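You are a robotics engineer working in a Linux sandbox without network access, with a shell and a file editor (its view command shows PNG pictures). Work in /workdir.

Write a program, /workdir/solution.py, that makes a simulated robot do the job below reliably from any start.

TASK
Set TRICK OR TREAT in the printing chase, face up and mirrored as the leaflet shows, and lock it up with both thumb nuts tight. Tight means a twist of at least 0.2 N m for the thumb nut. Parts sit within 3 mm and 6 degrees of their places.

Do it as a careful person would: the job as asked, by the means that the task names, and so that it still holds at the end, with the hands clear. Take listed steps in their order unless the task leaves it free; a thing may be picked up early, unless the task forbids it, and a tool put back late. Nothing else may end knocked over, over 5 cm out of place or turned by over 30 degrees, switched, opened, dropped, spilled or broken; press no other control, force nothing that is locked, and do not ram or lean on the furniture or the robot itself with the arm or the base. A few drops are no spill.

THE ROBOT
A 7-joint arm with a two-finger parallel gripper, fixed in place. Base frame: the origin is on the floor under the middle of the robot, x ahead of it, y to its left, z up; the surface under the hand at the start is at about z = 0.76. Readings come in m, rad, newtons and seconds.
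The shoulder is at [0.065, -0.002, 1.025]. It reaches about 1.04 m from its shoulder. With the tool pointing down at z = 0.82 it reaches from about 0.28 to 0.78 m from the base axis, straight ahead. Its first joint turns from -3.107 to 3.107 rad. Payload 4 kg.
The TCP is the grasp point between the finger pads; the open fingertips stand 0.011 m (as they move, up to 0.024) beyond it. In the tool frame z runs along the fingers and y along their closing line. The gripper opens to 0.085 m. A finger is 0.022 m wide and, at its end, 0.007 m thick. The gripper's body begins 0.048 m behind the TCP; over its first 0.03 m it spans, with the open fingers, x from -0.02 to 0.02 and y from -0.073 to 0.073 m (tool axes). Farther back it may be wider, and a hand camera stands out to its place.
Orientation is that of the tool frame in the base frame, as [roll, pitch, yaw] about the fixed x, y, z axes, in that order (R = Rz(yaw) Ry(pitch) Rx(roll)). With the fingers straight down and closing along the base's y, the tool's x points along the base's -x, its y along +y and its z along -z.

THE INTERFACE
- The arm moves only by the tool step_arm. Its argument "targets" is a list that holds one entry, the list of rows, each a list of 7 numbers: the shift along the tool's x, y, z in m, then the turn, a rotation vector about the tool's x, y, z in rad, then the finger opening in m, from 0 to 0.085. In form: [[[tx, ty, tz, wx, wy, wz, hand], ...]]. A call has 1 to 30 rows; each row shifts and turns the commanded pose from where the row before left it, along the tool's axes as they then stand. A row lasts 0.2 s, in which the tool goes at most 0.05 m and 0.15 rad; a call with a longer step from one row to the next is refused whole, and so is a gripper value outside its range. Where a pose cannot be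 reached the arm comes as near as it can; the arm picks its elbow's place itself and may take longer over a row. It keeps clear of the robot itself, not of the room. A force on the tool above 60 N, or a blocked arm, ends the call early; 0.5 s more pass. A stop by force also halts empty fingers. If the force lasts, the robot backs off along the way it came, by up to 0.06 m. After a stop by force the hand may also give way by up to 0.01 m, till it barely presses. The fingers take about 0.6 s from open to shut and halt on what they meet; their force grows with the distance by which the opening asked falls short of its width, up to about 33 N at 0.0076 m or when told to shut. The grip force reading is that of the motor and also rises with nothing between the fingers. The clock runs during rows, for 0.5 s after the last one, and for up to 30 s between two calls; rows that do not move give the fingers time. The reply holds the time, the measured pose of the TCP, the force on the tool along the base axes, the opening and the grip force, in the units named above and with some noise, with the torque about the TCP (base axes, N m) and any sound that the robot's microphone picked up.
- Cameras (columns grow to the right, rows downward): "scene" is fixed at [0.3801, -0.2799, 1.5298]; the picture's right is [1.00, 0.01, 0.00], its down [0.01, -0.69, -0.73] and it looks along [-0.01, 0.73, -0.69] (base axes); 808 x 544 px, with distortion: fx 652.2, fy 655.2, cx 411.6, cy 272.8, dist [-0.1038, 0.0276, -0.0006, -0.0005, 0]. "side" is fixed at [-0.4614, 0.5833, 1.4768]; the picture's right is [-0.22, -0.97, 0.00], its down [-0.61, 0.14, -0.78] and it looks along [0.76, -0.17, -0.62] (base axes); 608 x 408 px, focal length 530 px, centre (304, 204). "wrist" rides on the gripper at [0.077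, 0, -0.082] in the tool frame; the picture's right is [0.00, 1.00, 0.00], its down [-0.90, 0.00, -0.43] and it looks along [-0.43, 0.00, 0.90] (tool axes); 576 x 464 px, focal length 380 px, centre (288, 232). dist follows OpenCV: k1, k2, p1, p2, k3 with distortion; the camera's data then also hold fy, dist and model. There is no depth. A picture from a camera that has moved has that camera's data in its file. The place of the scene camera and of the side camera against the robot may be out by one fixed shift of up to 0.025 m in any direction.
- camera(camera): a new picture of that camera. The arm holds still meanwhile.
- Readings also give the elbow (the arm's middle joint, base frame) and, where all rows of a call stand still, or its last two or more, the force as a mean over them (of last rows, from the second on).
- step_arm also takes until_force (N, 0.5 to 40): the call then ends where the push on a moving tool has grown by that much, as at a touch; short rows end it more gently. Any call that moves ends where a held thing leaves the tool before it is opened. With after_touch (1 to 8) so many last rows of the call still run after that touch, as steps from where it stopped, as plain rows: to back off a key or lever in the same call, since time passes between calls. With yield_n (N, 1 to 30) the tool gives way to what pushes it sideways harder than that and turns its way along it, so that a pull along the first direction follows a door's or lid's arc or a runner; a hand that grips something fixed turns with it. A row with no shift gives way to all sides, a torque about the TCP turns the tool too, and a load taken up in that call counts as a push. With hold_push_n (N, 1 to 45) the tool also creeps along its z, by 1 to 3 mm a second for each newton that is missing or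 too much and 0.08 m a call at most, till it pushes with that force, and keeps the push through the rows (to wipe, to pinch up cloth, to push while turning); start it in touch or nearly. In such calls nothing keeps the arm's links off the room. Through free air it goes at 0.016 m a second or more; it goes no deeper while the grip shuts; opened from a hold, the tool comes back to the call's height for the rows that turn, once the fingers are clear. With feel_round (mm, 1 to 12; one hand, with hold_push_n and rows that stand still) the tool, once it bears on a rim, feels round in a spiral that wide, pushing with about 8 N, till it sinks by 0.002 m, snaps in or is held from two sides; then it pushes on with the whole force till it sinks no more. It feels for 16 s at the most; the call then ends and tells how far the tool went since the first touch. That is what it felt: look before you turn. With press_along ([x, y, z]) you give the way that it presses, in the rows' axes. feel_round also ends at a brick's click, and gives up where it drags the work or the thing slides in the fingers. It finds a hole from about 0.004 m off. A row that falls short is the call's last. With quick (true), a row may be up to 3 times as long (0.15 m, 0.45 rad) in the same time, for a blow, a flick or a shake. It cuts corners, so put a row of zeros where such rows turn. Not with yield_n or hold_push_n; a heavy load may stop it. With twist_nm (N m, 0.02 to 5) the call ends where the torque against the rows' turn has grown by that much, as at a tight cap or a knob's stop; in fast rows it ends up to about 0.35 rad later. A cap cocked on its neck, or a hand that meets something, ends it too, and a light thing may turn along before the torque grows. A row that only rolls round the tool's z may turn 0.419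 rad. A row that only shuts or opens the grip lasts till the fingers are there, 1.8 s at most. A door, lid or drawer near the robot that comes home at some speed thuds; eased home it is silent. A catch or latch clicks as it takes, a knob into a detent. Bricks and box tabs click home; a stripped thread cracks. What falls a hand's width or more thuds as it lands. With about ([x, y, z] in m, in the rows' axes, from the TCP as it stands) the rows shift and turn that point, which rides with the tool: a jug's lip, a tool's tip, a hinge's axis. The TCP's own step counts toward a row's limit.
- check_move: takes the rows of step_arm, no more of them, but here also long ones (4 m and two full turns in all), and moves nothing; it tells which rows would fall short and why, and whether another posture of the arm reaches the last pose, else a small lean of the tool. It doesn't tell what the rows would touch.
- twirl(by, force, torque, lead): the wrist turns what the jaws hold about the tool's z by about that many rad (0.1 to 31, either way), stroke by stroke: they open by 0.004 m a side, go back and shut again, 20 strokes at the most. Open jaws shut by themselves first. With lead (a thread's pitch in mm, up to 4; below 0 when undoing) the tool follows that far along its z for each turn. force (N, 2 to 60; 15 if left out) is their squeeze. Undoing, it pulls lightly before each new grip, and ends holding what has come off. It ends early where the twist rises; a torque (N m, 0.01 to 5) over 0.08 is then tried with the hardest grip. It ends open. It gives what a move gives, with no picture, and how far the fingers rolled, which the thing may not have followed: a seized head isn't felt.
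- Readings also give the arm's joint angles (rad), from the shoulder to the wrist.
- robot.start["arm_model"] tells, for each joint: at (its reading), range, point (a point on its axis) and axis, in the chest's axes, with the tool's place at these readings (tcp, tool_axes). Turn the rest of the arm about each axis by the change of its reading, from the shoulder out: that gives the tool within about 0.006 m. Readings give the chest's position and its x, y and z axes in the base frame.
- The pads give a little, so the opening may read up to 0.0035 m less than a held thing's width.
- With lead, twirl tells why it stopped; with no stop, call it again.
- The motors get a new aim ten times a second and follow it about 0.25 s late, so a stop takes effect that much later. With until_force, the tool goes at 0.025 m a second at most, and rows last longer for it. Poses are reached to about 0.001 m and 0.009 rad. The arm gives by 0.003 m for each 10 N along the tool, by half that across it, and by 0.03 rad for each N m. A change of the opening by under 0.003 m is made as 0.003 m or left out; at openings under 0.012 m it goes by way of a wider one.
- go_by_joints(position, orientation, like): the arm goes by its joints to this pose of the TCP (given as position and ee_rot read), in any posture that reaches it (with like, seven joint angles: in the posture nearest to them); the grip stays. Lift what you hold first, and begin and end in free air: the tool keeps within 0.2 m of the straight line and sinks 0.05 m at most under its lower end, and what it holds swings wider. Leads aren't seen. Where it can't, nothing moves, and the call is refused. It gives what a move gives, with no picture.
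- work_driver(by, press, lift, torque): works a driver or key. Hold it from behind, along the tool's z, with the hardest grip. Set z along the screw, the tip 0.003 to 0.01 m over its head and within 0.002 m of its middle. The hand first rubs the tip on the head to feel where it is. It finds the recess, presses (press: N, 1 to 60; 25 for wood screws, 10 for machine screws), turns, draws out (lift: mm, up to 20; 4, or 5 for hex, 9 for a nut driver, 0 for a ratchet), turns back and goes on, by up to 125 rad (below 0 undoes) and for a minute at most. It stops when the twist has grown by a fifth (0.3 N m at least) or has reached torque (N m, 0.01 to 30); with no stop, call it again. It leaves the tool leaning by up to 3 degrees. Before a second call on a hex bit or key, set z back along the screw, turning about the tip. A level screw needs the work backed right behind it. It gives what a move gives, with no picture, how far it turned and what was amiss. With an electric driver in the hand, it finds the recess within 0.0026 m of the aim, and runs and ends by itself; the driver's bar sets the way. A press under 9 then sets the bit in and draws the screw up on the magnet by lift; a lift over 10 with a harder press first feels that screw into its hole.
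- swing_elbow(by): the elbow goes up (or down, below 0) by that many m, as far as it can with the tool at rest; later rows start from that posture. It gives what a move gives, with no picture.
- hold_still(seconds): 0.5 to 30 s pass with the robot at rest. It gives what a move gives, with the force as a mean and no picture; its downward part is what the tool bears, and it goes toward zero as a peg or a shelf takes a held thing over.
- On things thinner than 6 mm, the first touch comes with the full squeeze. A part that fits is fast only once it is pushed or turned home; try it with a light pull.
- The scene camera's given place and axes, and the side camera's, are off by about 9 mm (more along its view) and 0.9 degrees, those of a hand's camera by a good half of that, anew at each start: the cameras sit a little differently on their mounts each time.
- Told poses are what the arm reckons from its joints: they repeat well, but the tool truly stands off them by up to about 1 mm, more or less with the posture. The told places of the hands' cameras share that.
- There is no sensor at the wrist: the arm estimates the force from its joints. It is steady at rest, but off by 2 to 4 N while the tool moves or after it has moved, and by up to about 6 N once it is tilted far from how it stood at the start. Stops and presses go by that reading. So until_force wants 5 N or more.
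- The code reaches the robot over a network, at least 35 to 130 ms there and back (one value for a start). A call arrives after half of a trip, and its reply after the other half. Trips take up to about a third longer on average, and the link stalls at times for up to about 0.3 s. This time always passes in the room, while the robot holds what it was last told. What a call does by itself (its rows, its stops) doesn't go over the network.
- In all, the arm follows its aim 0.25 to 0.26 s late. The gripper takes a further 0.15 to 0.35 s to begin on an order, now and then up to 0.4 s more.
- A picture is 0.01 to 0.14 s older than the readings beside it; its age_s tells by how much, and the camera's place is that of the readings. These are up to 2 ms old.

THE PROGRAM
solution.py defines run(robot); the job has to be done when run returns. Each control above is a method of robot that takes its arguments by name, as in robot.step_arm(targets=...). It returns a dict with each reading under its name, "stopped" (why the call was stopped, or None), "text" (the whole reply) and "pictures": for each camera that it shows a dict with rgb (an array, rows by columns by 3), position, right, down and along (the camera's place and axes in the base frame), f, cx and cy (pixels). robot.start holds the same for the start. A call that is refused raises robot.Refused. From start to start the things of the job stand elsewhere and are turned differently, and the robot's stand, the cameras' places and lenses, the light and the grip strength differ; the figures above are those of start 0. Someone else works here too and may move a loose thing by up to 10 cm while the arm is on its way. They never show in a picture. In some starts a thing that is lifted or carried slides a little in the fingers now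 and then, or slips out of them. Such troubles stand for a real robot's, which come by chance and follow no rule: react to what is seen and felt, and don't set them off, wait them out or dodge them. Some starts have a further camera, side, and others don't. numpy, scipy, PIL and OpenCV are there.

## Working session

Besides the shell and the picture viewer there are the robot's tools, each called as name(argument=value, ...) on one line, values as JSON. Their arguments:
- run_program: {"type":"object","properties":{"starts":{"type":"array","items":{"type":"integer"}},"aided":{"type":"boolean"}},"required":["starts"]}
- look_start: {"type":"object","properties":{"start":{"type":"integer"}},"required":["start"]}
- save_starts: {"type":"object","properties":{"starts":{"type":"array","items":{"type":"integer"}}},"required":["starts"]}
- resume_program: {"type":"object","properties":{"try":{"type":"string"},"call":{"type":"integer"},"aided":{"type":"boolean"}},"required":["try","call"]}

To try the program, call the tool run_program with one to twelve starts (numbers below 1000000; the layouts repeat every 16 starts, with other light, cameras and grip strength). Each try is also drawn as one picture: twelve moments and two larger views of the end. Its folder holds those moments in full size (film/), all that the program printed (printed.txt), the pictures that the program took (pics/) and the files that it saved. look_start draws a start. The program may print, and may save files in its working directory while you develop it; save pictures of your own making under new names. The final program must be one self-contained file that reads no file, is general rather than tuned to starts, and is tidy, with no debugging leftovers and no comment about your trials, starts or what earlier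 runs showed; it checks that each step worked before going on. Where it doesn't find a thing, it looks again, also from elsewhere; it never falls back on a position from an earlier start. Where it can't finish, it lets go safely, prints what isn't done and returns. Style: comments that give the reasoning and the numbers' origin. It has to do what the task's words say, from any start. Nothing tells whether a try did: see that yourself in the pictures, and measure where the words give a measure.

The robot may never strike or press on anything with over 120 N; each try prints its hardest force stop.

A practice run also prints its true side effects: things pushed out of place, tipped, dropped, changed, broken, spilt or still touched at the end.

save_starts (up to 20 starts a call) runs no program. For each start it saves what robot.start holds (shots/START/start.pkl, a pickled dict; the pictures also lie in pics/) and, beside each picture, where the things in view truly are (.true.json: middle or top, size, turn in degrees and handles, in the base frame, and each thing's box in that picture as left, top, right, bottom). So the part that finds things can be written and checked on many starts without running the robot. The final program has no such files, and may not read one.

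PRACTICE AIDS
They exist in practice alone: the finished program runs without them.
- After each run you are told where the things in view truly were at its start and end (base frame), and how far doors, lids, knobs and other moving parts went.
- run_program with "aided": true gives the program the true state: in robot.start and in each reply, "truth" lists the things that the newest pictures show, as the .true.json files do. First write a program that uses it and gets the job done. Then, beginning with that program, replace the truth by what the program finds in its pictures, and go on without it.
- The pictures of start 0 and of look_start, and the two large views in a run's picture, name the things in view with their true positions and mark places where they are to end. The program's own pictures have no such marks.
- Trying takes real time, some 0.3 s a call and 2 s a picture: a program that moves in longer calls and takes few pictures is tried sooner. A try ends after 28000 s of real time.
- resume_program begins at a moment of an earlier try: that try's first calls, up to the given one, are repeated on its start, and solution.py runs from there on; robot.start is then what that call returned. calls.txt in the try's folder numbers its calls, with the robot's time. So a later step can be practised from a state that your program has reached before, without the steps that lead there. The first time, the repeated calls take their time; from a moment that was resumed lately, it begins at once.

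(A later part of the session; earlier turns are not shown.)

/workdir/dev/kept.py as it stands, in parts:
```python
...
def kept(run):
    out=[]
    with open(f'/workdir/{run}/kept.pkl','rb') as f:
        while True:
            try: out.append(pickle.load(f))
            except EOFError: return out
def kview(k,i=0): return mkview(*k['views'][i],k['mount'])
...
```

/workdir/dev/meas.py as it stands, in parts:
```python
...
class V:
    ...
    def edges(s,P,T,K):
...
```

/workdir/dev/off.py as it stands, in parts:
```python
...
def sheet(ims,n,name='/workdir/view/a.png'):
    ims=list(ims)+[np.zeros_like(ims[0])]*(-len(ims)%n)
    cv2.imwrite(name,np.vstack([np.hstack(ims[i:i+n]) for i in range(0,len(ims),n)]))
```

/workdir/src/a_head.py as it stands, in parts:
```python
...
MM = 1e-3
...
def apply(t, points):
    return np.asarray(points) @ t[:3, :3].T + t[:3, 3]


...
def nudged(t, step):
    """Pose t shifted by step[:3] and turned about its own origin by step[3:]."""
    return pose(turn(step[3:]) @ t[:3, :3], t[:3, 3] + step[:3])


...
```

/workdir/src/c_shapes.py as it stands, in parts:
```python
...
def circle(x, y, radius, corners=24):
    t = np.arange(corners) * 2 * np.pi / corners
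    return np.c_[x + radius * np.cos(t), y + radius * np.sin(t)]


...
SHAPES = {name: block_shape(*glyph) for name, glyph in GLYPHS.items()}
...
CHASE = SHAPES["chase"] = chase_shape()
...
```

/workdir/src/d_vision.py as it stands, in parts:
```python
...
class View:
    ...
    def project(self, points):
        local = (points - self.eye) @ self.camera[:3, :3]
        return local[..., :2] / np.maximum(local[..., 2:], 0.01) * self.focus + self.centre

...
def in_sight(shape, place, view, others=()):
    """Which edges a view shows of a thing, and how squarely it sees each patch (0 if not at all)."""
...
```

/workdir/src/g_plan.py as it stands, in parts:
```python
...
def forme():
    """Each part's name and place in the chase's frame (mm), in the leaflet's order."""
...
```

View /workdir/runs/021_start31/film.png

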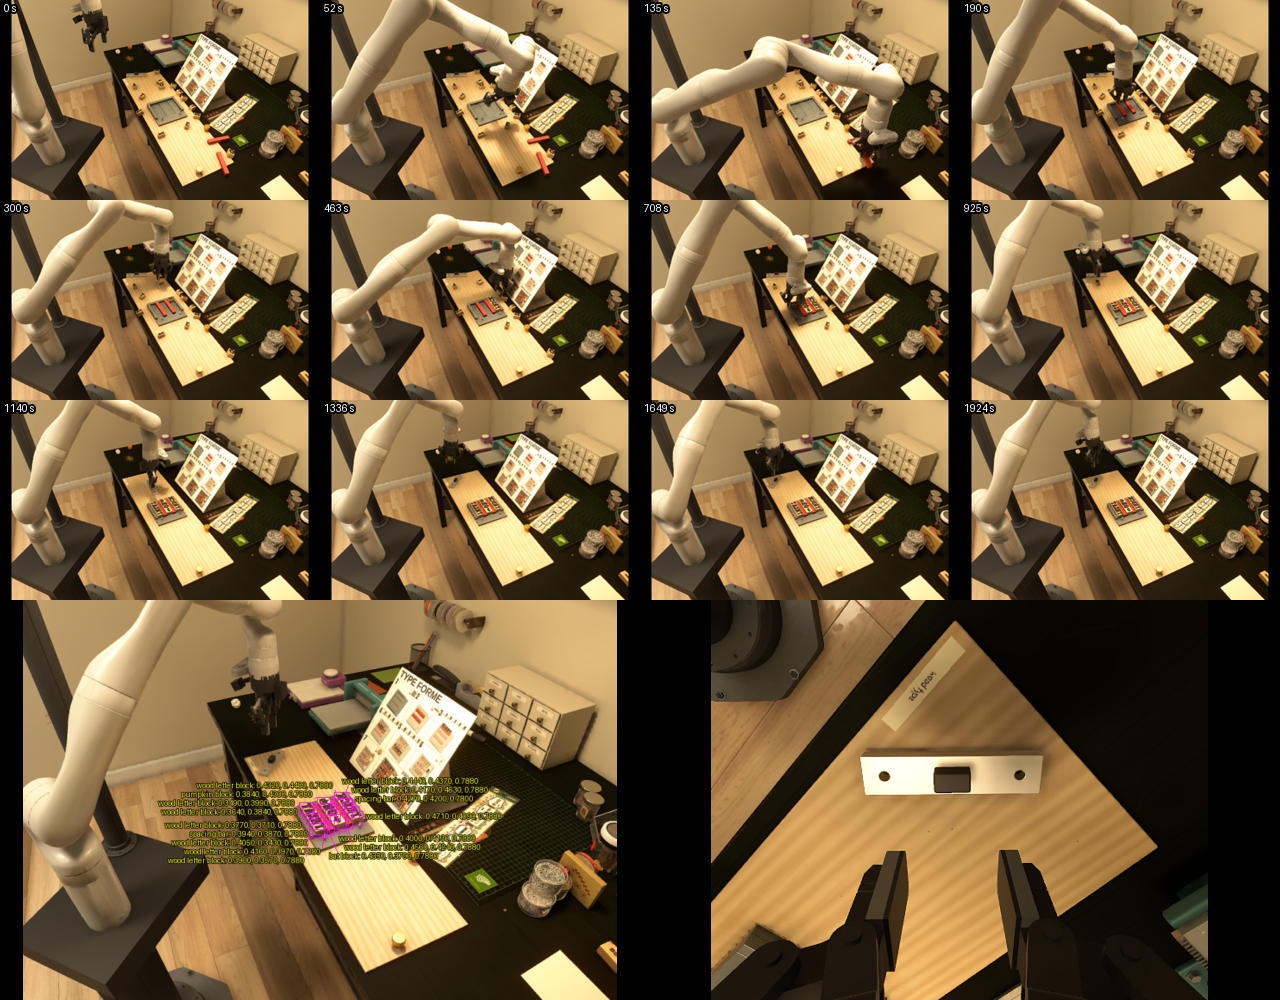

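```bash
cd /workdir && cat dev/at.py dev/kept.py; cat src/c_shapes.py | sed -n 1,238p
```

```text
# at.py run:pattern ...   draws the kept picture that belongs to the n-th log line matching
import sys; args=sys.argv[1:]
exec(open('dev/kept.py').read().split("if __name__")[0])
TAG={'pick':'pick ','put':'  put ','set':'  set ','hover':'  in hand'}
ims=[];cache={}
for a in args:
    run,tag,pat=a.split(':'); run='runs/'+run
    if run not in cache: cache={run:kept(run)}
    K=[k for k in cache[run] if k['tag']==tag or tag=='hover' and k['tag']=='hand']
    L=[l for l in open(run+'/log.txt') if l.startswith(TAG[tag])]
    i=int(pat[1:]) if pat[0]=='@' else next(i for i,l in enumerate(L) if pat in l); k=K[i]
    v=kview(k); n,p=k['parts'][0]; c=v.project(apply(p,SHAPES[n].middle)); h=100 if n not in('bar','lock') else 200
    im=draw(v,[(SHAPES[n],p)],k=190/h,box=np.array([c[0]-h,c[1]-h,2*h,2*h])); cv2.putText(im,a[4:],(4,14),0,.5,(255,255,255)); ims.append(im)
sheet(ims,4)
exec(open('dev/off.py').read())
def kept(run):
    out=[]
    with open(f'/workdir/{run}/kept.pkl','rb') as f:
        while True:
            try: out.append(pickle.load(f))
            except EOFError: return out
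def kview(k,i=0): return mkview(*k['views'][i],k['mount'])
if __name__=='__main__':
    K=kept(sys.argv[1])
    if len(sys.argv)==2: print(' '.join(f"{i}:{k['tag']}-{k['parts'][0][0]}" for i,k in enumerate(K)))
    else:
        idx=list(map(int,sys.argv[2:])); ims=[]
        for i in idx:
            v=kview(K[i]); ims.append(draw(v,[(SHAPES[n],p) for n,p in K[i]['parts']],k=1.25,box=np.array([88,60,400,400])))
        sheet(ims,3)
# ---------------------------------------------------------------------------------- shapes

WOOD, INK, RED, BRASS, STEEL = range(5)


def rectangle(x0, x1, y0, y1):
    return [(x0, y0), (x1, y0), (x1, y1), (x0, y1)]


def circle(x, y, radius, corners=24):
    t = np.arange(corners) * 2 * np.pi / corners
    return np.c_[x + radius * np.cos(t), y + radius * np.sin(t)]


def mirrored(half, flip=(-1, 1)):
    return list(half) + [tuple(np.multiply(p, flip)) for p in half[::-1]]


def inside(outline, points):
    outline = np.array(outline, np.float32)
    return np.array([cv2.pointPolygonTest(outline, (float(x), float(y)), True) for x, y in points])


def middles(length, step):
    """Fractions of a length at the middles of equal pieces, each about a step long."""
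    count = max(1, int(round(length / step)))
    return (np.arange(count) + 0.5) / count


class Shape:
    """What a thing looks like and the room it takes, in its own frame. It is built in mm.

    edges:   rows of point, direction, the normals of the two faces that meet there, and style
    patches: rows of point, normal and colour
    solids:  convex pieces, as their corners
    """
    SHARP, ROUND, INKED = range(3)

    def __init__(self, step):
        self.step, self.edges, self.patches, self.solids = step, [], [], []

    def edge(self, a, b, one, other, style=SHARP, step=None):
        a, b = np.array(a, float), np.array(b, float)
        for t in middles(norm(b - a), step or self.step):
            self.edges.append(np.r_[(a + t * (b - a)) * MM, unit(b - a), one, other, style])

    def loop(self, outline, z, style=SHARP, step=None, facing=Z):
        for a, b in zip(outline, np.roll(outline, -1, 0)):
            if norm(a - b) > 0.5:
                self.edge([*a, z], [*b, z], facing, facing, style, step)

    def patch(self, point, normal, colour):
        self.patches.append(np.r_[np.multiply(point, MM), normal, colour])

    def prism(self, outline, low, high, colour, top=True):
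        """An upright prism on a convex outline that runs anticlockwise."""
        outline = np.array(outline, float)
        after = np.roll(outline, -1, 0)
        normals = unit(np.cross(np.c_[after - outline, np.zeros(len(outline))], Z))
        style = self.ROUND if len(outline) > 4 else self.SHARP
        for a, b, normal, before in zip(outline, after, normals, np.roll(normals, 1, 0)):
            self.edge([*a, low], [*b, low], normal, -Z)
            self.edge([*a, high], [*b, high], normal, Z)
            self.edge([*a, low], [*a, high], normal, before, style)
            for s, t in grid(middles(norm(b - a), 2 * self.step), middles(high - low, 2 * self.step)):
                self.patch([*(a + s * (b - a)), low + t * (high - low)], normal, colour)
        size = np.ptp(outline, axis=0)
        face = outline.min(0) + size * grid(*[middles(s, 1.4 * self.step) for s in size])
        for x, y in face[inside(outline, face) > 1]:
            self.patch([x, y, low], -Z, colour)
            if top:
                self.patch([x, y, high], Z, colour)
        self.solids.append(np.array([[*p, z] for z in (low, high) for p in outline]) * MM)
        return self

    def done(self):
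        self.edges, self.patches = np.array(self.edges), np.array(self.patches)
        self.planes = [np.unique(ConvexHull(s).equations.round(7), axis=0) for s in self.solids]
        # Where two pieces join flush there is no edge to see.
        point, one, other = self.edges[:, :3], self.edges[:, 6:9] * 1e-4, self.edges[:, 9:12] * 1e-4
        flush = (self.holds(point + one - other) | self.holds(point + other - one)) \
            & ~self.holds(point + one + other) & (norm(one - other) > 1e-4)
        self.edges = self.edges[~flush]
        self.corners = np.vstack(self.solids)
        self.middle = (self.corners.min(0) + self.corners.max(0)) / 2
        self.radius = norm(self.corners - self.middle).max()
        return self

    def gap(self, points):
        """About how far points are outside the thing; below zero they are in it."""
        return np.min([(points @ p[:, :3].T + p[:, 3]).max(-1) for p in self.planes], axis=0)

    def holds(self, points):
        return self.gap(points) < 0

    def hides(self, points, eyes):
        """Whether the thing is in the way between points and eyes (arrays that broadcast)."""
        hidden = False
        for planes in self.planes:
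            here = points @ planes[:, :3].T + planes[:, 3] + 0.2 * MM
            there = eyes @ planes[:, :3].T + planes[:, 3]
            crossing = here / (here - there + 1e-12)
            enters = np.where(there < here, crossing, 0).max(-1)
            leaves = np.where(there < here, 1, crossing).min(-1)
            hidden = hidden | (np.maximum(enters, 0) < leaves)
        return hidden

    def shows(self, eyes):
        """Which edges and which patches can be seen from each eye (in the thing's frame)."""
        eyes = eyes[:, None]
        sight = unit(eyes - self.edges[:, :3])
        one, other = (np.sum(sight * self.edges[:, k:k + 3], -1) for k in (6, 9))
        style = self.edges[:, 12]
        edges = np.where(style == self.ROUND, one * other < 0,
                         np.maximum(one, other) > np.where(style == self.INKED, 0.3, 0.05))
        facing = np.sum(unit(eyes - self.patches[:, :3]) * self.patches[:, 3:6], -1)
        facing[facing < 0.3] = 0
        if len(self.solids) > 1:
            edges &= ~self.hides(self.edges[:, :3], eyes)
            facing *= ~self.hides(self.patches[:, :3], eyes)
        return edges, facing


def box_skin(low, high, step):
    """Points all over a box."""
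    points = grid(*[span(a, b, min(step, b - a)) for a, b in zip(low, high)])
    return points[(np.isclose(points, low) | np.isclose(points, high)).any(1)]


# The type as it is seen from above, traced from close pictures (mm): the block's width, the
# outline of the inked face, and its holes.
GLYPHS = {
    "K": (24, [(-10.8, 12.5), (10.8, 12.5), (10.8, 7.3), (9.3, 7.3), (9.3, -7.3), (10.8, -7.3),
               (10.8, -12.5), (0.7, -12.5), (0.7, -7.3), (1.9, -7.3), (1.9, -3.3), (0.9, -2.9),
               (-3.4, -12.5), (-10.8, -12.5), (-10.8, -7.3), (-9, -7.1), (-4.8, 2.6), (-9.2, 7.3),
               (-10.8, 7.3)],
          [(-2.1, 7.2), (1.9, 7.2), (1.9, 3.1)]),
    "C": (19, mirrored([(8.3, 0), (7.4, 5.6), (5.2, 9.8), (2.6, 11.8), (-1.4, 12.5), (-5, 12),
                        (-8.3, 10.3), (-8.3, 2.3), (-2.5, 2.3), (-2.4, 5.6), (-1.2, 6.9),
                        (0.1, 6.2), (0.5, 4)], (1, -1))),
    "I": (14, mirrored([(5.85, 12.5), (5.85, 7.3), (4.3, 7.3), (4.3, -7.3), (5.85, -7.3),
                        (5.85, -12.5)])),
    "R": (22, [(9.85, 12.5), (9.85, 7.3), (8.6, 7.3), (8.6, -7.3), (9.85, -7.3), (9.85, -12.5),
               (-9.85, -12.5), (-9.85, -7.3), (-8.7, -7.2), (-8.5, -3.5), (-7.8, -1.9),
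               (-6.3, -0.9), (-7.9, 0.9), (-8.7, 3.5), (-8.6, 7.6), (-7.5, 10.1), (-5.8, 11.7),
               (-3.2, 12.5)],
          [(1.3, 6.9), (1.3, 2.1), (-0.6, 2.3), (-1.4, 3.5), (-1.4, 5.7), (-0.6, 6.8)],
          [(1.3, -2.3), (1.3, -7.2), (-1.4, -7.3), (-1.4, -3.6), (-0.6, -2.5)]),
    "T": (20, mirrored([(8.8, 12.5), (8.8, 4.8), (4.6, 4.8), (4.6, 7), (3.4, 7), (3.4, -7.3),
                        (4.9, -7.3), (4.9, -12.5)])),
    "O": (23, mirrored(mirrored([(0, 12.5), (3.4, 12.1), (6.4, 10.4), (8.7, 7.2), (10, 3.2),
                                 (10.3, 0)], (1, -1))),
          mirrored(mirrored([(0, 6.9), (1.2, 6.5), (1.8, 5.2)], (1, -1)))),
    "A": (21, mirrored([(4.3, 12.5), (8.2, -7.2), (9.3, -7.3), (9.3, -12.5)]),
          mirrored([(0, 5.3), (1.1, -1.3)]), mirrored([(1.7, -4.7), (2, -7.2)])),
    "E": (16, [(6.8, 12.5), (6.8, 7.3), (5.7, 7.3), (5.7, -7.3), (6.8, -7.3), (6.8, -12.5),
               (-6.8, -12.5), (-6.8, -2.3), (-2.3, -2.3), (-2.3, -7.1), (0, -7.1), (0, -1.7),
               (-1.8, -1.6), (-1.8, 2), (0, 2.2), (0, 7.1), (-2.3, 7.1), (-2.3, 2.8), (-6.8, 2.8),
               (-6.8, 12.5)]),
    "pumpkin": (25, [(-2.2, 6.5), (-2.9, 12), (0, 12.5), (1.4, 6.4)] + mirrored(
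        [(4.5, 6.5), (7.5, 5.2), (10, 2), (11.3, -2.7), (10.4, -7), (7.8, -10.6), (4.8, -11.9),
         (2.6, -11.7), (0, -12.4)]),
        [(4.3, 2.9), (2.2, -1.5), (6.4, -1.5)], [(-4.3, 2.9), (-2.2, -1.5), (-6.4, -1.5)],
        mirrored([(1.2, -7.3), (1.3, -6.1), (4, -5.7), (6.5, -4.7), (5.2, -7.3), (2.8, -8.9),
                  (0, -9.4)])),
    "bat": (29, mirrored([(0, 5.2), (1.6, 7.5), (2, 2.3), (3.2, 2.6), (7.4, 7.3), (13.3, -0.4),
                          (9.9, -0.6), (8.2, -5.2), (5.3, -3.5), (3.3, -7), (1.7, -6), (0, -7.5)])),
}
# A block is 30 mm long. Its body is 21.3 mm high, and the inked face stands 2 mm above that.
BODY, FACE = 21.3, 23.3


def block_shape(width, *outlines):
    shape = Shape(4).prism(rectangle(-width / 2, width / 2, -15, 15), 0, BODY, WOOD, top=False)
    for k, outline in enumerate(outlines):
        outline = np.array(outline, float)
        if (cv2.contourArea(outline.astype(np.float32), True) > 0) != (k == 0):
            outline = outline[::-1]                    # so that the ink is always on the left
        shape.loop(outline, FACE, Shape.INKED, 2.5)
    face = grid(span(0.8 - width / 2, width / 2 - 0.8, 2), span(-14, 14, 2))
    depth = np.min([inside(o, face) * (-1 if k else 1) for k, o in enumerate(outlines)], axis=0)
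    for (x, y), d in zip(face, depth):
        if abs(d) > 0.6:
            shape.patch([x, y, FACE if d > 0 else BODY + 1], Z, INK if d > 0 else WOOD)
    return shape.done()


# The chase's frame has its origin on the floor, in the middle of the closed wall, with x along the
# rows towards the studs. These are mm.
STUD_X, STUD_Y, STUD_TOP = 115.3, 46.45, 20
GROOVE_Y, GROOVE_DEPTH = 23.4, 3


def chase_shape():
    shape = Shape(5).prism(rectangle(-11.5, 136.4, -74, 74), -10, 0, STEEL)
    shape.prism(rectangle(-11.5, 0, -74, 74), 0, 12, STEEL)
    for side in (1, -1):
        shape.prism(rectangle(0, 100, *sorted((side * 62.4, side * 74))), 0, 12, STEEL)
        shape.prism(circle(STUD_X, side * STUD_Y, 3, 12), 0, STUD_TOP, STEEL)
        shape.loop(np.array(rectangle(0.7, 100.9, side * 14.8, side * 32)), 0)
    return shape.done()


def lock_shape():
    shape = Shape(4).prism(rectangle(-14, 14, -61, 61), 0, 12, STEEL)
    for side in (1, -1):
        shape.loop(circle(0, side * STUD_Y, 3.5, 12), 12)
    return shape.prism(rectangle(-7, 7, -12, 12), 12, 26, INK).done()


def nut_shape():
    shape = Shape(3).prism(circle(0, 0, 7), 0, 15.5, BRASS)
    shape.loop(circle(0, 0, 3.3, 18), 0, facing=-Z)
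    return shape.prism(circle(0, 0, 12.7), 15.5, 25.7, BRASS).done()


def finger_shape(opening):
    """The edges of the two fingertips that the wrist camera sees well, in the tool frame."""
    shape, half, tip = Shape(2), opening / 2 / MM, fingertip(opening) / MM
    for side in (1, -1):
        inner, seam, outer = side * (half - 0.06), side * (half + 1.49), side * (half + 6.58)
        for a, b in (((10.88, seam, -36), (10.88, seam, -5)), ((10.88, outer, -36), (10.88, outer, -5)),
                     ((-10.88, inner, -20), (-10.88, inner, -5)), ((-6, inner, 0), (6, inner, 0)),
                     ((10.88, seam, -37.35), (10.88, outer, -37.35)),
                     ((10.88, seam, -3.17), (10.88, outer, -3.17))):
            shape.edge(a + tip * Z, b + tip * Z, X, X)
    return np.array(shape.edges)


SHAPES = {name: block_shape(*glyph) for name, glyph in GLYPHS.items()}
SHAPES["bar"] = Shape(4).prism(rectangle(-49.5, 49.5, -8, 8), 0, 15, RED).done()
SHAPES["lock"] = lock_shape()
SHAPES["nut"] = nut_shape()
TWO_WAY = ("bar", "lock", "I", "O")                   # alike after half a turn
CHASE = SHAPES["chase"] = chase_shape()
# The chase stands in the middle of a board. The board's frame has its origin under its middle, on the table.
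BOARD_HALF, BOARD_TOP = np.array([370, 115]) * MM, 6 * MM
CHASE_ON_BOARD = pose(position=np.array([-64.4, 0, 16.2]) * MM)
```

```bash
cd /workdir && cat src/d_vision.py
```

```text
# ---------------------------------------------------------------------------------- seeing

def sample(image, pixels, interpolation=cv2.INTER_LINEAR):
    flat = np.clip(pixels, -1e4, 1e4).astype(np.float32).reshape(len(pixels), -1, 2)
    return cv2.remap(image, flat, None, interpolation).reshape(pixels.shape[:-1] + image.shape[2:])


def tone_of(rgb):
    """Square roots even out the grain between light and dark."""
    return cv2.GaussianBlur(16 * np.sqrt(rgb.astype(np.float32) + 4), (0, 0), 0.6)


class View:
    """A wrist picture and where it was taken from."""

    def __init__(self, picture, told_mount, mount, opening):
        axes = np.array([picture["right"], picture["down"], picture["along"]]).T
        self.tool = pose(Rotation.from_matrix(axes).as_matrix(), picture["position"]) \
            @ inverse(told_mount)
        self.rgb, self.opening = picture["rgb"], opening
        self.focus, self.centre = picture["f"], np.array([picture["cx"], picture["cy"]])
        self.tone = tone_of(self.rgb)
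        self.mount_at(mount)

    def mount_at(self, mount):
        self.camera = self.tool @ mount
        self.eye = self.camera[:3, 3]
        self.free = np.zeros(self.rgb.shape[:2], np.uint8)     # 1 where no finger is in the way
        self.free[4:-4, 4:-4] = 1
        for box in hand_boxes(self.opening)[:6] + np.array([[-0.7 * MM], [0.7 * MM]]):
            corners = self.project(apply(self.tool, grid(*box.T))).astype(np.int32)
            cv2.fillConvexPoly(self.free, cv2.convexHull(corners), 0)

    def project(self, points):
        local = (points - self.eye) @ self.camera[:3, :3]
        return local[..., :2] / np.maximum(local[..., 2:], 0.01) * self.focus + self.centre

    def rays(self, pixels):
        """Directions through pixels, one unit long along the camera's axis."""
        flat = (pixels - self.centre) / self.focus
        return flat @ self.camera[:3, :2].T + self.camera[:3, 2]

    def sees(self, points):
        return sample(self.free, self.project(points), cv2.INTER_NEAREST) > 0

    def across(self, points, along):
        """Pixels of points on edges, and the edges' normals in the picture (to their right)."""
        pixels = self.project(points)
        way = unit(self.project(points + along * 1e-4) - pixels)
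        return pixels, way[..., ::-1] * [-1, 1]

    def misses(self, place, edges, reach):
        """Look across each edge, so many pixels either way, for its match in the picture.

        Returns the points, by how many pixels each misses, the pixels that it gains for each
        metre that it moves, and the match's weight.
        """
        points = apply(place, edges[:, :3])
        pixels, normal = self.across(points, edges[:, 3:6] @ place[:3, :3].T)
        steps = np.arange(-reach - 1, reach + 1.01, 0.5)
        strip = steps[:, None, None] * normal[:, None, None] \
            + np.array([[-1.2], [0], [1.2]]) * (normal[:, ::-1] * [1, -1])[:, None, None]
        profile = sample(self.tone, pixels[:, None, None] + strip, cv2.INTER_CUBIC).mean(2)
        change = profile[:, 2:] - profile[:, :-2]
        slope = norm(change)
        # From ink to wood the picture always gets warmer, even where the ink shines.
        slope[(edges[:, 12:] == Shape.INKED) & (change @ [1, 0, -0.7] < 0)] = 0
        before, middle, after, steps = slope[:, :-2], slope[:, 1:-1], slope[:, 2:], steps[2:-2]
        merit = ((middle >= after) & (middle > before)) * np.minimum(middle, 20) \
            * np.exp(-(steps / reach) ** 2)
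        best = np.arange(len(edges)), merit.argmax(1)
        before, middle, after = before[best], middle[best], after[best]
        miss = steps[best[1]] + 0.25 * (before - after) / (before - 2 * middle + after - 1e-6)
        weight = (merit[best] > 0) * np.clip((middle - 2.5) / 8, 0, 1)
        local = (points - self.eye) @ self.camera[:3, :3]
        gain = np.c_[normal, -np.sum(normal * local[:, :2], 1) / local[:, 2]] / local[:, 2:]
        return points, np.clip(miss, -reach, reach), self.focus * gain @ self.camera[:3, :3].T, weight


def levers(points, gain, origin):
    """How matches respond to a shift, and to a turn about an origin."""
    return np.c_[gain, np.cross(points - origin, gain)]


def robust_step(jacobian, miss, weight, reach, stiffness, pull):
    """Least squares with a prior, in which matches that disagree with the rest fade out."""
    step = np.zeros(jacobian.shape[1])
    for _ in range(4):
        w = weight / (1 + ((miss - jacobian @ step) / (reach / 3.5)) ** 2)
        step = np.linalg.solve(jacobian.T @ (jacobian * w[:, None]) + stiffness,
                               jacobian.T @ (w * miss) + stiffness @ pull)
    return step


def in_sight(shape, place, view, others=()):
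    """Which edges a view shows of a thing, and how squarely it sees each patch (0 if not at all)."""
    edges, facing = (a[0] for a in shape.shows(apply(inverse(place), view.eye[None])))
    points = apply(place, np.r_[shape.edges[:, :3], shape.patches[:, :3]])
    clear = view.sees(points)
    middle = apply(place, shape.middle)
    for other, there in others:
        centre = apply(there, other.middle)
        if norm(np.cross(centre - middle, unit(view.eye - middle))) < shape.radius + other.radius:
            back = inverse(there)
            clear &= ~other.hides(apply(back, points), apply(back, view.eye))
    return edges & clear[:len(edges)], facing * clear[len(edges):]


def fit(shape, place, views, others=(), reaches=(4, 3, 2, 1.5), slack=(0.01, 0.3), axes=np.eye(3)):
    """Slide a shape's edges onto those in the pictures, and return its pose.

    slack is how far (m, rad) the first pose may be out: two numbers, or six along given axes.
    """
    frame = np.kron(np.eye(2), axes)
    stiffness = frame @ np.diag(np.repeat(slack, 6 // len(slack)) ** -2.0) @ frame.T
    centred = pose(position=shape.middle)
    first = place @ centred
    for k, reach in enumerate(reaches):
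        if k % 2 == 0:
            shown = [(v, shape.edges[in_sight(shape, place, v, others)[0]]) for v in views]
        found = [view.misses(place, edges, reach) for view, edges in shown if len(edges)]
        if not found:
            break
        points, miss, gain, weight = (np.concatenate(a) for a in zip(*found))
        now = place @ centred
        step = robust_step(levers(points, gain, now[:3, 3]), miss, weight, reach, stiffness,
                           np.r_[(first - now)[:3, 3], turn_between(now, first)])
        place = nudged(now, step) @ inverse(centred)
    return place


def mount_from_fingers(views):
    """A first place for the camera: the shift within 18 mm that best lays the fingers on theirs."""
    shifts = grid(*[span(-0.018, 0.018, 0.0012)] * 3)
    total = np.zeros(len(shifts))
    for view in views:
        view.mount_at(MOUNT)
        edges = finger_shape(view.opening)
        points = apply(view.tool, edges[:, :3] - shifts[:, None])
        pixels, normal = view.across(points, edges[:, 3:6] @ view.tool[:3, :3].T)
        total += np.sum(sample(grain_of(view.tone, 1.5), pixels) * doubled(normal), (1, 2))
    return shifted(MOUNT, shifts[total.argmax()])


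def calibrate(views, mount, chase=None):
    """Refine the camera's place on the hand, from the fingers and, if given, the chase too.

    The fingers tie the camera to the pads. The chase, seen from many sides, fixes its turn.
    """
    stiffness = np.diag(np.repeat([0.005, 0.01, 0.01, 0.02], 3) ** -2.0)
    for reach in (4, 3, 3, 2, 2, 1.5, 1.5):
        rows = []
        for view in views:
            view.mount_at(mount)
            things = [(view.tool, finger_shape(view.opening), 0)]
            if chase is not None:
                things.append((chase, CHASE.edges[in_sight(CHASE, chase, view)[0]], 1))
            for place, edges, loose in things:
                if len(edges):
                    points, miss, gain, weight = view.misses(place, edges, reach)
                    by_camera = -levers(points, gain, view.eye) @ np.kron(np.eye(2), view.tool[:3, :3])
                    rows.append((np.c_[by_camera, loose * levers(points, gain, place[:3, 3])],
                                 miss, weight))
        step = robust_step(*(np.concatenate(a) for a in zip(*rows)), reach, stiffness, np.zeros(12))
        mount = nudged(mount, step[:6])
        if chase is not None:
            chase = nudged(chase, step[6:])
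    for view in views:
        view.mount_at(mount)
    return mount, chase


def doubled(direction):
    """A direction at twice its angle, so that opposite ways become the same."""
    u, v = direction[..., 0], direction[..., 1]
    return np.stack([u * u - v * v, 2 * u * v], -1)


def grain_of(tone, blur):
    """The edges' normals at twice their angle: one unit long on a clear edge, nought on a flat."""
    u, v = (cv2.Sobel(tone, cv2.CV_32F, *way, scale=1 / 8) for way in ((1, 0), (0, 1)))
    tensor = cv2.GaussianBlur(np.dstack([(u * u).sum(2), (v * v).sum(2), (u * v).sum(2)]),
                              (0, 0), blur)
    uu, vv, uv = np.moveaxis(tensor, 2, 0)
    return np.dstack([uu - vv, 2 * uv]) / (uu + vv + 30)[..., None]


def colours_of(rgb, wood):
    """How much (-1 to 1) each pixel looks like wood, ink, red paint, brass and steel.

    Colours are taken as log ratios to the board's, which removes the light's strength and cast.
    The borders lie between the clusters that these materials make in wrist pictures.
    """
    light, green, blue = np.moveaxis(np.log((rgb + 6.0) / (wood + 6)), -1, 0)
    red, yellow = light - green, green - blue
    warm = (light + 2.2 * yellow + 0.78) / 0.4
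    lit = (light + 1.6) / 0.3
    brass = np.minimum.reduce([(yellow + np.maximum(light, 0) - 0.3) / 0.15, (0.4 - red) / 0.1, lit])
    glare = np.minimum((blue - 0.4) / 0.1, 0.6)
    return np.clip(np.stack([
        np.minimum.reduce([warm, (0.35 - red) / 0.1, (0.65 - yellow) / 0.15, lit]),
        -warm,
        np.minimum((red - 0.4 * np.maximum(yellow, 0) - 0.25) / 0.1, lit),
        np.maximum(brass, glare),
        np.minimum(np.maximum((-0.1 - yellow) / 0.1, -0.3), lit)], -1), -1, 1).astype(np.float32)


def features(view, middle, half, scale, wood, blur):
    """Colours and grain of a square cut from a view; all nought where the view is blocked."""
    size = (2 * half + 1,) * 2
    warp = np.c_[np.eye(2) * scale, half - scale * middle]
    rgb = view.rgb if scale > 0.8 else cv2.GaussianBlur(view.rgb, (0, 0), 0.4 / scale)
    rgb = cv2.warpAffine(rgb, warp, size, borderMode=cv2.BORDER_REPLICATE)
    free = cv2.warpAffine(view.free, warp, size, flags=cv2.INTER_NEAREST)
    return np.dstack([colours_of(rgb, wood), grain_of(tone_of(rgb), blur)]) * free[..., None]


def standing(shape, rotations):
    """Poses with these rotations in which a shape rests on z = 0, its middle over the origin."""
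    poses = np.tile(np.eye(4), (len(rotations), 1, 1))
    poses[:, :3, :3] = rotations
    poses[:, :2, 3] = -(rotations @ shape.middle)[:, :2]
    poses[:, 2, 3] = -(rotations[:, 2] @ shape.corners.T).min(1)
    return poses


def search(shape, rotations, spots, views, wood, keep=3):
    """Try a shape in every rotation, resting on every spot. Returns the best (score, pose)s."""
    poses = standing(shape, rotations)
    centre = spots.mean(0)
    poses[:, :3, 3] += centre
    lift = shape.middle[2] * Z
    scores = np.zeros((len(poses), len(spots)), np.float32)
    for view in views:
        middle = view.project(centre + lift)
        scale = min(1, 30 * norm(view.eye - centre) / (shape.radius * view.focus))
        edges, facing = shape.shows(np.einsum("ni,nij->nj", view.eye - poses[:, :3, 3], poses[:, :3, :3]))
        pixels, normal = view.across(carried(poses, shape.edges[:, :3]),
                                     shape.edges[:, 3:6] @ rotations.transpose(0, 2, 1))
        grain = doubled(normal) / np.maximum(edges.sum(1), 1)[:, None, None]
        facing /= facing.sum(1, keepdims=True) + 1e-6
        e, p = np.nonzero(edges), np.nonzero(facing)
        pixels = np.r_[pixels[e], pixels[e], view.project(carried(poses, shape.patches[:, :3]))[p]]
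        channel = np.r_[np.repeat([5, 6], len(e[0])), shape.patches[p[1], 6].astype(int)]
        pixels = np.rint((pixels - middle) * scale).astype(int)
        shifts = np.rint((view.project(spots + lift) - middle) * scale).astype(int)
        half = int(np.abs(pixels).max() + np.abs(shifts).max())
        if half > 400:
            continue
        cut = features(view, middle, half, scale, wood, 1.2)
        stride = np.array([1, 2 * half + 1]) * cut.shape[2]
        index = (pixels + half) @ stride + channel
        used = np.bincount(index, minlength=cut.size) > 0
        template = sparse.csr_matrix(
            (np.r_[grain[e].T.ravel(), 0.6 * facing[p]].astype(np.float32),
             (np.r_[e[0], e[0], p[0]], (np.cumsum(used) - 1)[index])), (len(poses), used.sum()))
        for k in range(0, len(spots), 500):           # in batches, to spare memory
            scores[:, k:k + 500] += template @ cut.ravel()[
                np.flatnonzero(used)[:, None] + shifts[k:k + 500] @ stride]
    best, found = scores.argmax(1), []
    for k in np.argsort(-scores.max(1)):
        if all(norm(turn_between(poses[k], other)) > 0.5 for _, other in found):
            found.append((scores[k, best[k]] / len(views), shifted(poses[k], spots[best[k]] - centre)))
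            if len(found) == keep:
                break
    return found


def agreement(shape, place, views, wood, others=()):
    """How well (up to 1) pictures bear out a pose: by edges, by colours, and how much was seen."""
    total, count = np.zeros(2), np.zeros(2)
    for view in views:
        edges, facing = in_sight(shape, place, view, others)
        if edges.sum() < 5 or facing.sum() < 1:
            continue
        edges = shape.edges[edges]
        # The shapes are true to about 0.5 mm, which from close by is more than a pixel.
        fair = max(0.9, 0.5 * MM * view.focus / norm(view.eye - place[:3, 3]))
        _, miss, _, weight = view.misses(place, edges, 3 if fair > 1.2 else 2)
        pixels = view.project(apply(place, shape.patches[facing > 0, :3]))
        colours = colours_of(sample(view.rgb, pixels[None]), wood)[0]
        colours = colours[np.arange(len(pixels)), shape.patches[facing > 0, 6].astype(int)]
        total += weight @ np.exp(-(miss / fair) ** 2), colours @ facing[facing > 0]
        count += len(edges), facing.sum()
    return (*(total / np.maximum(count, 1)), count[0] / len(shape.edges))


def sweep(view, neighbours, floor, ceiling):
    """Surface points of one view: for each textured patch, the height at which others match it."""
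    # A straight edge matches all along itself, so it takes two views that lie in different ways.
    ways = [unit((v.eye - view.eye) * [1, 1, 0]) for v in neighbours]
    pairs = [(a, b) for a, b in itertools.combinations(range(len(ways)), 2)
             if abs(ways[a] @ ways[b]) < 0.9]
    if not pairs:
        return np.zeros((0, 3))

    def halved(v):
        grey = cv2.resize(v.tone[..., 1:].mean(2), None, fx=0.5, fy=0.5, interpolation=cv2.INTER_AREA)
        return grey - 128, cv2.erode(v.free, np.ones((9, 9)))[::2, ::2].copy()

    def mean(image):
        return cv2.blur(image, (5, 5))

    grey, free = halved(view)
    average = mean(grey)
    variance = mean(grey * grey) - average ** 2
    chosen = (variance > 20) & (free > 0)
    others = [(v, *halved(v)) for v in neighbours]
    size = grey.shape[::-1]
    frame = grid([0, size[0]], [0, size[1]]).astype(np.float32) * 0.5 + np.float32(size) / 4
    rays = view.rays(2 * frame + 0.5)
    # Levels evenly spaced in 1 / depth move the picture by the same 0.7 pixels each.
    levels = view.eye[2] - 1 / span(1 / (view.eye[2] - floor), 1 / (view.eye[2] - ceiling), 0.035)
    merit = np.zeros((len(levels), chosen.sum()), np.float32)
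    for k, level in enumerate(levels):
        corners = view.eye + rays * (level - view.eye[2]) / rays[:, 2:]
        matches = []
        for other, image, unblocked in others:
            warp = cv2.getPerspectiveTransform(
                (other.project(corners).astype(np.float32) - 0.5) / 2, frame)
            image = cv2.warpPerspective(image, warp, size)
            seen = cv2.warpPerspective(unblocked, warp, size, flags=cv2.INTER_NEAREST)[chosen]
            level_mean = mean(image)[chosen]
            spread = mean(image * image)[chosen] - level_mean ** 2
            matches.append(seen * (mean(image * grey)[chosen] - level_mean * average[chosen])
                           / np.sqrt((variance[chosen] + 1) * (np.abs(spread) + 1)))
        merit[k] = np.max([np.minimum(matches[a], matches[b]) for a, b in pairs], axis=0)
    best = merit.argmax(0)
    rival = np.where(np.abs(np.arange(len(levels))[:, None] - best) > 4, merit, -1).max(0)
    good = (merit.max(0) > 0.72) & (merit.max(0) > rival + 0.08) & (best > 0) & (best < len(levels) - 1)
    rays = view.rays(2 * np.argwhere(chosen)[good, ::-1] + 0.5)
    return view.eye + rays * (levels[best[good], None] - view.eye[2]) / rays[:, 2:]


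def stereo(views, table):
    """Points on surfaces up to 90 mm above the table, each found from two views at least."""
    clouds = []
    for view in views:
        others = sorted((v for v in views if norm(v.eye - view.eye) > 0.03),
                        key=lambda v: norm((v.eye - view.eye) * [1, 1, 2]))[:5]
        clouds.append(sweep(view, others, table - 0.012, table + 0.09))
    points = np.vstack(clouds)
    source = np.repeat(np.arange(len(views)), [len(c) for c in clouds])
    kept = np.zeros(len(points), bool)
    for k in np.unique(source):
        near = cKDTree(points[source != k]).query(points[source == k], 3, distance_upper_bound=0.003)[0]
        kept[source == k] = np.isfinite(near[:, 2])
    return points[kept]
```

```bash
cd /workdir && export OMP_NUM_THREADS=1 OPENCV_FOR_THREADS_NUM=1; cat > /tmp/v.py <<'E'
exec(open('dev/kept.py').read().split("if __name__")[0])
K=[k for k in kept('runs/021_start31') if k['tag']=='hover' and k['parts'][0][0]=='lock']
print(len(K))
k1,k2=K[2],K[3]
v1,v2=kview(k1),kview(k2)
# chase as believed before the low picture (true), and as believed at the next hover's start
c_true=k2['parts'][1][1]
c_bad=nudged(c_true,np.r_[4.49*MM*c_true[:3,0],0,0,0])
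def dr(v,c,k):
    im=(255*(v.rgb[:,:,::-1]/255.)**.75).astype(np.uint8)
    others=[(SHAPES[s.name],c_true@s.place) for s in forme()[:16]]+[(SHAPES['lock'],k['parts'][0][1])]
    e=in_sight(CHASE,c,v,others)[0]; print(e.sum())
    im=cv2.resize(im,None,fx=1.3,fy=1.3)
    for q in v.project(apply(c,CHASE.edges[e,:3]))*1.3: cv2.circle(im,(int(q[0]*16),int(q[1]*16)),20,(0,255,0),-1,cv2.LINE_AA,4)
    return im
sheet([dr(v1,c_true,k1),dr(v2,c_true,k2),dr(v2,c_bad,k2),dr(v2,nudged(c_true,np.r_[1*Z,0,0,0]),k2)],2)
E
python3 /tmp/v.py
```

```text
14
69
52
42
0
```

View /workdir/view/a.png

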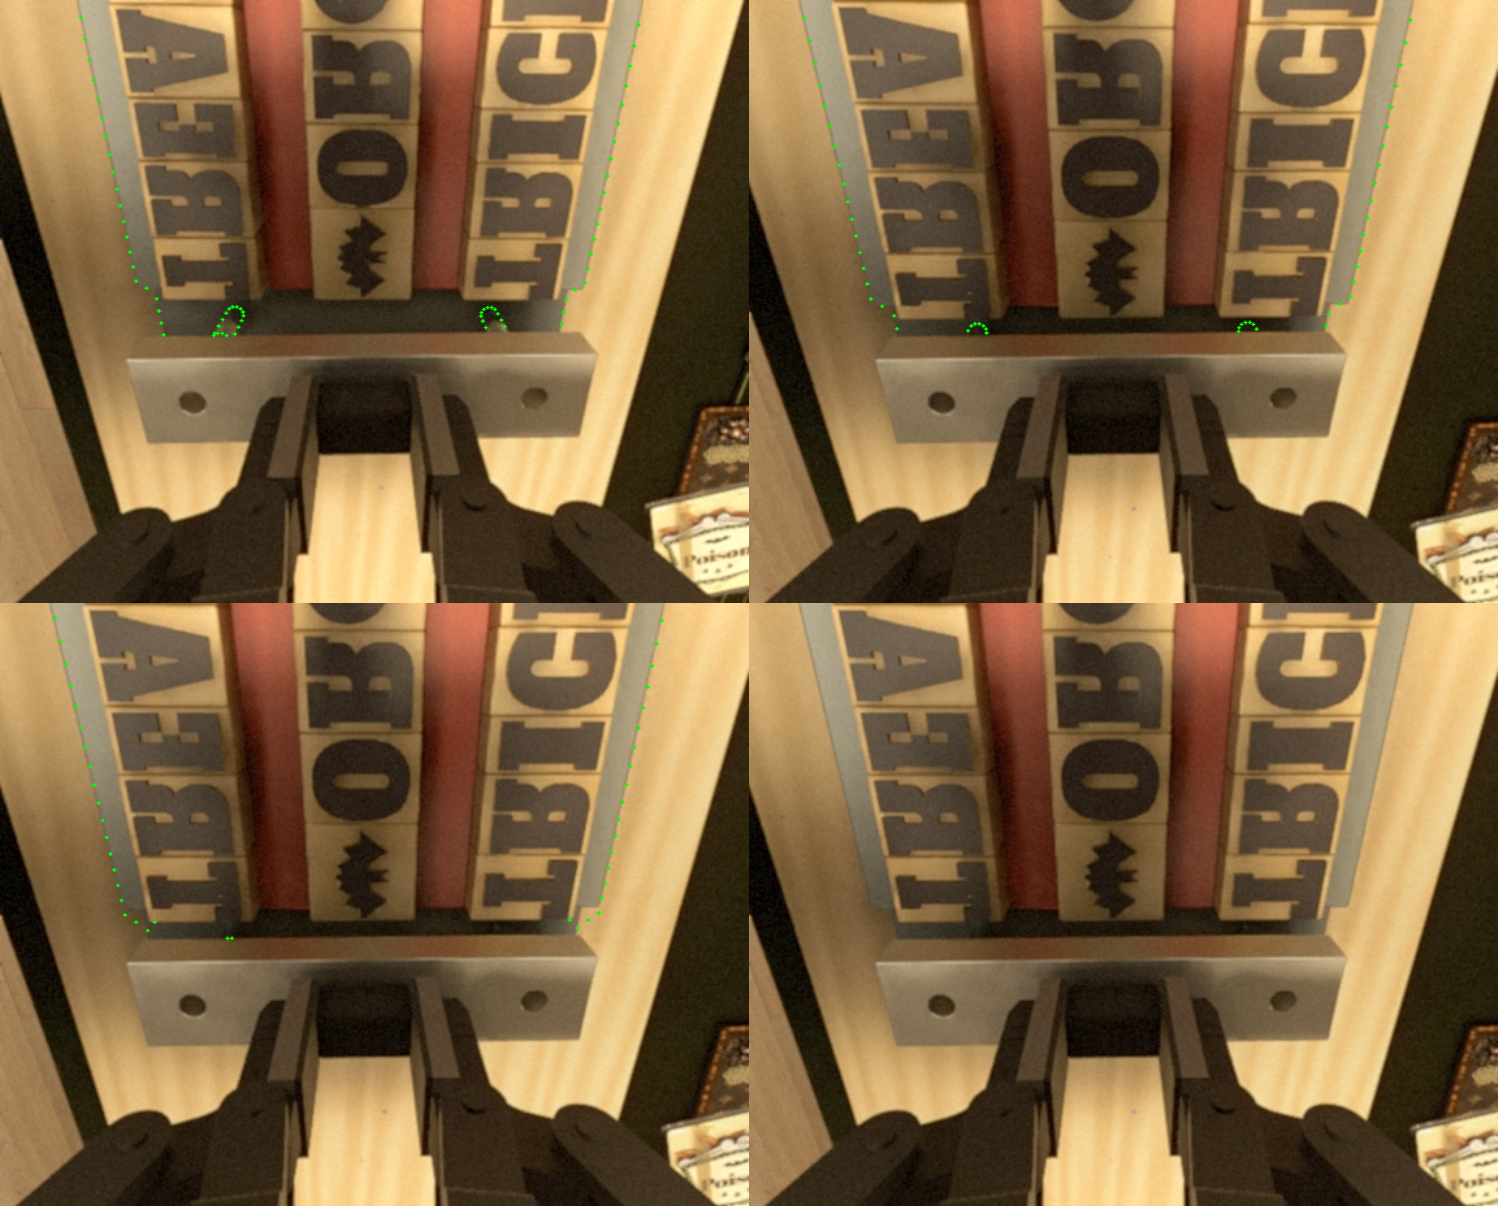

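```bash
cd /workdir && for s in 31 34; do grep -n -B3 -A7 "FAILED the fingers shut\|FAILED the part slipped" runs/021_start$s/log.txt | cut -c1-190; echo; done; grep "  set" runs/021_start34/log.txt | head -19| cut -c1-80; grep -n -A9 "pick lock" runs/021_start34/log.txt | cut -c1-150
```

```text
195-  set A A 0.72 [ 0.17  0.    0.04  0.   -0.01 -1.28]
196--- done 13 #436
197-pick E lean 0 last True tilt 0 t=768 #441 seen E 0.71 [-0.62 -0.   -0.05  0.03 -0.03  0.05]
198:FAILED the fingers shut to 20 mm, not 30 #445 t=774
199-close: [] 4 #463 t=806
200-stock: missing [] [('R', 0.73, 17), ('T', 0.73, 13), ('lock', 0.68, 3), ('nut', 0.73, 0), ('nut', 0.69, 3), ('E', 0.71, 0)]
201-pick E lean 0 last True tilt 0 t=842 #484 seen E 0.77 [-0.72  0.13 -0.06  0.02 -0.02  0.32]
202-  width 30.0 of 30.0 [-0.44  0.57 -0.17 -0.18  0.1  -0.06] [-0.8 -0.8 -1.2]
203-  in hand 0.65 [-0.35  0.1  -0.01  0.01  0.06  0.14] or 0.65 [-0.35  0.1  -0.01  0.01  0.06  0.14]
204-  chase 0.55 [-0.08  0.43 -0.05 -0.    0.   -0.17]
205-  part [ 0.93  0.15 39.91  0.09 -0.05 -0.01] room 2.4
--
221-pick R lean 0 last True tilt 0 t=925 #534 seen R 0.76 [ 0.14  0.53 -0.14  0.    0.02  0.38]
222-  width 30.0 of 30.0 [ 0.22  0.24  0.32 -0.    0.15 -0.16] [ 0.2 -0.5 -0.5]
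223-   stop step_arm stopped in row 6: the held thing left the tool; the commanded pose is now the measured one [ 1.2 -0.7 -1. ]
224:FAILED the part slipped out of the fingers #540 t=933
225-close: [('R', 0.7, 0, array([-211.,  -50.,    2.]))] 4 #554 t=956
226-pick R lean 0 last True tilt 0 t=963 #558 seen R 0.76 [ 0.05  0.1  -0.13  0.    0.01  0.6 ]
227-  width 30.0 of 30.0 [-0.04  0.27 -0.15 -0.01  0.16 -0.02] [ 0.4 -1.2 -0.6]
228-  in hand 0.69 [-0.82 -0.05  0.   -0.01  0.05 -0.06] or 0.69 [-0.82 -0.05  0.   -0.01  0.05 -0.06]
229-  chase 0.71 [ 0.17  0.33 -0.06  0.   -0.    0.18]
230-  part [ 0.89 -0.92 40.09  0.12  0.05  0.03] room 2.3
231-  in hand 0.66 [-0.18  0.   -0.   -0.01  0.05 -0.01] or 0.66 [-0.18  0.   -0.   -0.01  0.05 -0.01]

112-  set pumpkin pumpkin 0.75 [ 0.11  0.49  0.02 -0.    0.02  0.01]
113--- done 8 #257
114-pick R lean 0 last True tilt 0 t=486 #263 seen R 0.86 [ 0.29 -0.08  0.05 -0.01  0.02 -0.26]
115:FAILED the fingers shut to 20 mm, not 30 #267 t=492
116-close: [] 4 #282 t=516
117-stock: missing [] [('R', 0.76, 0), ('T', 0.8, 1), ('bat', 0.84, 0), ('T', 0.83, 1), ('O', 0.82, 17), ('E', 0.74, 0), ('lock', 0.67, 0), ('nut', 0.75, 3), ('A', 0.77, 0), ('nut', 0.86, 0)
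118-pick R lean 0 last True tilt 12 t=545 #301 seen R 0.89 [ 0.76  0.16  0.03  0.    0.   -0.6 ]
119-  width 30.1 of 30.0 [-0.26 -0.26 -0.42  0.14  0.18 -0.  ] [-1.1  1.1  1.4]
120-  in hand 0.74 [-0.05  0.04 -0.01 -0.02 -0.01 -0.03] or 0.74 [-0.05  0.04 -0.01 -0.02 -0.01 -0.03]
121-  chase 0.75 [ 0.51  0.21 -0.03  0.   -0.    0.37]
122-  part [-0.21 -0.15 40.17  0.2  -0.26 -0.39] room 2.5

  set bar bar 0.94 [ 0.43  0.09 -0.04 -0.    0.02  0.01]
  set bar bar 0.93 [ 0.29 -0.12  0.01 -0.   -0.   -0.2 ]
  set K K 0.78 [ 0.49  0.07  0.03  0.   -0.   -0.07]
  set C C 0.79 [ 0.79 -0.03  0.03 -0.   -0.    0.28]
  set I I 0.78 [ 0.09  0.1   0.03  0.   -0.01 -0.53]
  set R R 0.93 [ 0.45 -0.2   0.01 -0.   -0.   -0.1 ]
  set T T 0.86 [ 0.74 -0.07 -0.02 -0.    0.01  0.43]
  set pumpkin pumpkin 0.75 [ 0.11  0.49  0.02 -0.    0.02  0.01]
  set R R 0.9 [ 0.48 -0.28  0.01  0.   -0.   -0.29]
  set O O 0.78 [ 1.93  0.22  0.04 -0.   -0.    2.1 ]
  set bat bat 0.87 [ 1.03 -0.07  0.04 -0.   -0.01 -0.77]
  set T T 0.89 [ 0.23 -0.01  0.02 -0.   -0.01  0.04]
  set A A 0.77 [ 0.31  0.18  0.03  0.   -0.01 -0.98]
  set E E 0.76 [ 0.78  0.06  0.01 -0.   -0.   -1.15]
  set R R 0.81 [ 1.04 -0.14  0.02  0.   -0.01 -0.91]
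  set T T 0.85 [ 1.16 -0.32  0.02  0.   -0.01  1.02]
  set bar bar 0.77 [-0.01 -0.48  0.17  0.01  0.   -0.16]
  set bar bar 0.73 [-0.03 -0.14 -0.24 -0.    0.    0.02]
  set K K 0.73 [ 0.25  0.04  0.01  0.03  0.01 -0.21]
248:pick lock lean 0 last True tilt 1 t=891 #506 seen lock 0.63 [-0.51  0.51 -0.31 -0.03 -0.03  0.02]
249-  width 23.9 of 24.0 [ 0.4  -0.32  0.21  0.19  0.07  0.12] [-0.7  0.3  0.1]
250-  in hand 0.52 [-0.53 -0.01 -0.04  0.04 -0.02 -0.12] or 0.52 [-0.53 -0.01 -0.04  0.04 -0.02 -0.12]
251-  chase 0.75 [-0.19  0.34 -0.02  0.    0.    0.  ]
252-  part [ 1.29 -0.3  40.09  0.03  0.15 -0.03] room 3.0
253-  in hand 0.53 [ 0.07 -0.03 -0.04  0.03 -0.04 -0.01] or 0.53 [ 0.07 -0.03 -0.04  0.03 -0.04 -0.01]
254-  chase 0.79 [ 0.25  0.05 -0.05  0.   -0.    0.01]
255-  part [ 0.76  0.24 28.61 -0.03  0.09 -0.01] room 3.1
256-  down #521 [ 0.08  0.01 -0.48  0.17  0.24  0.01] [-2.6 -1.   3.3]
257-  home [ 0.08  0.01 -0.48  0.17  0.24  0.01] [-2.6 -1.   3.3]
```

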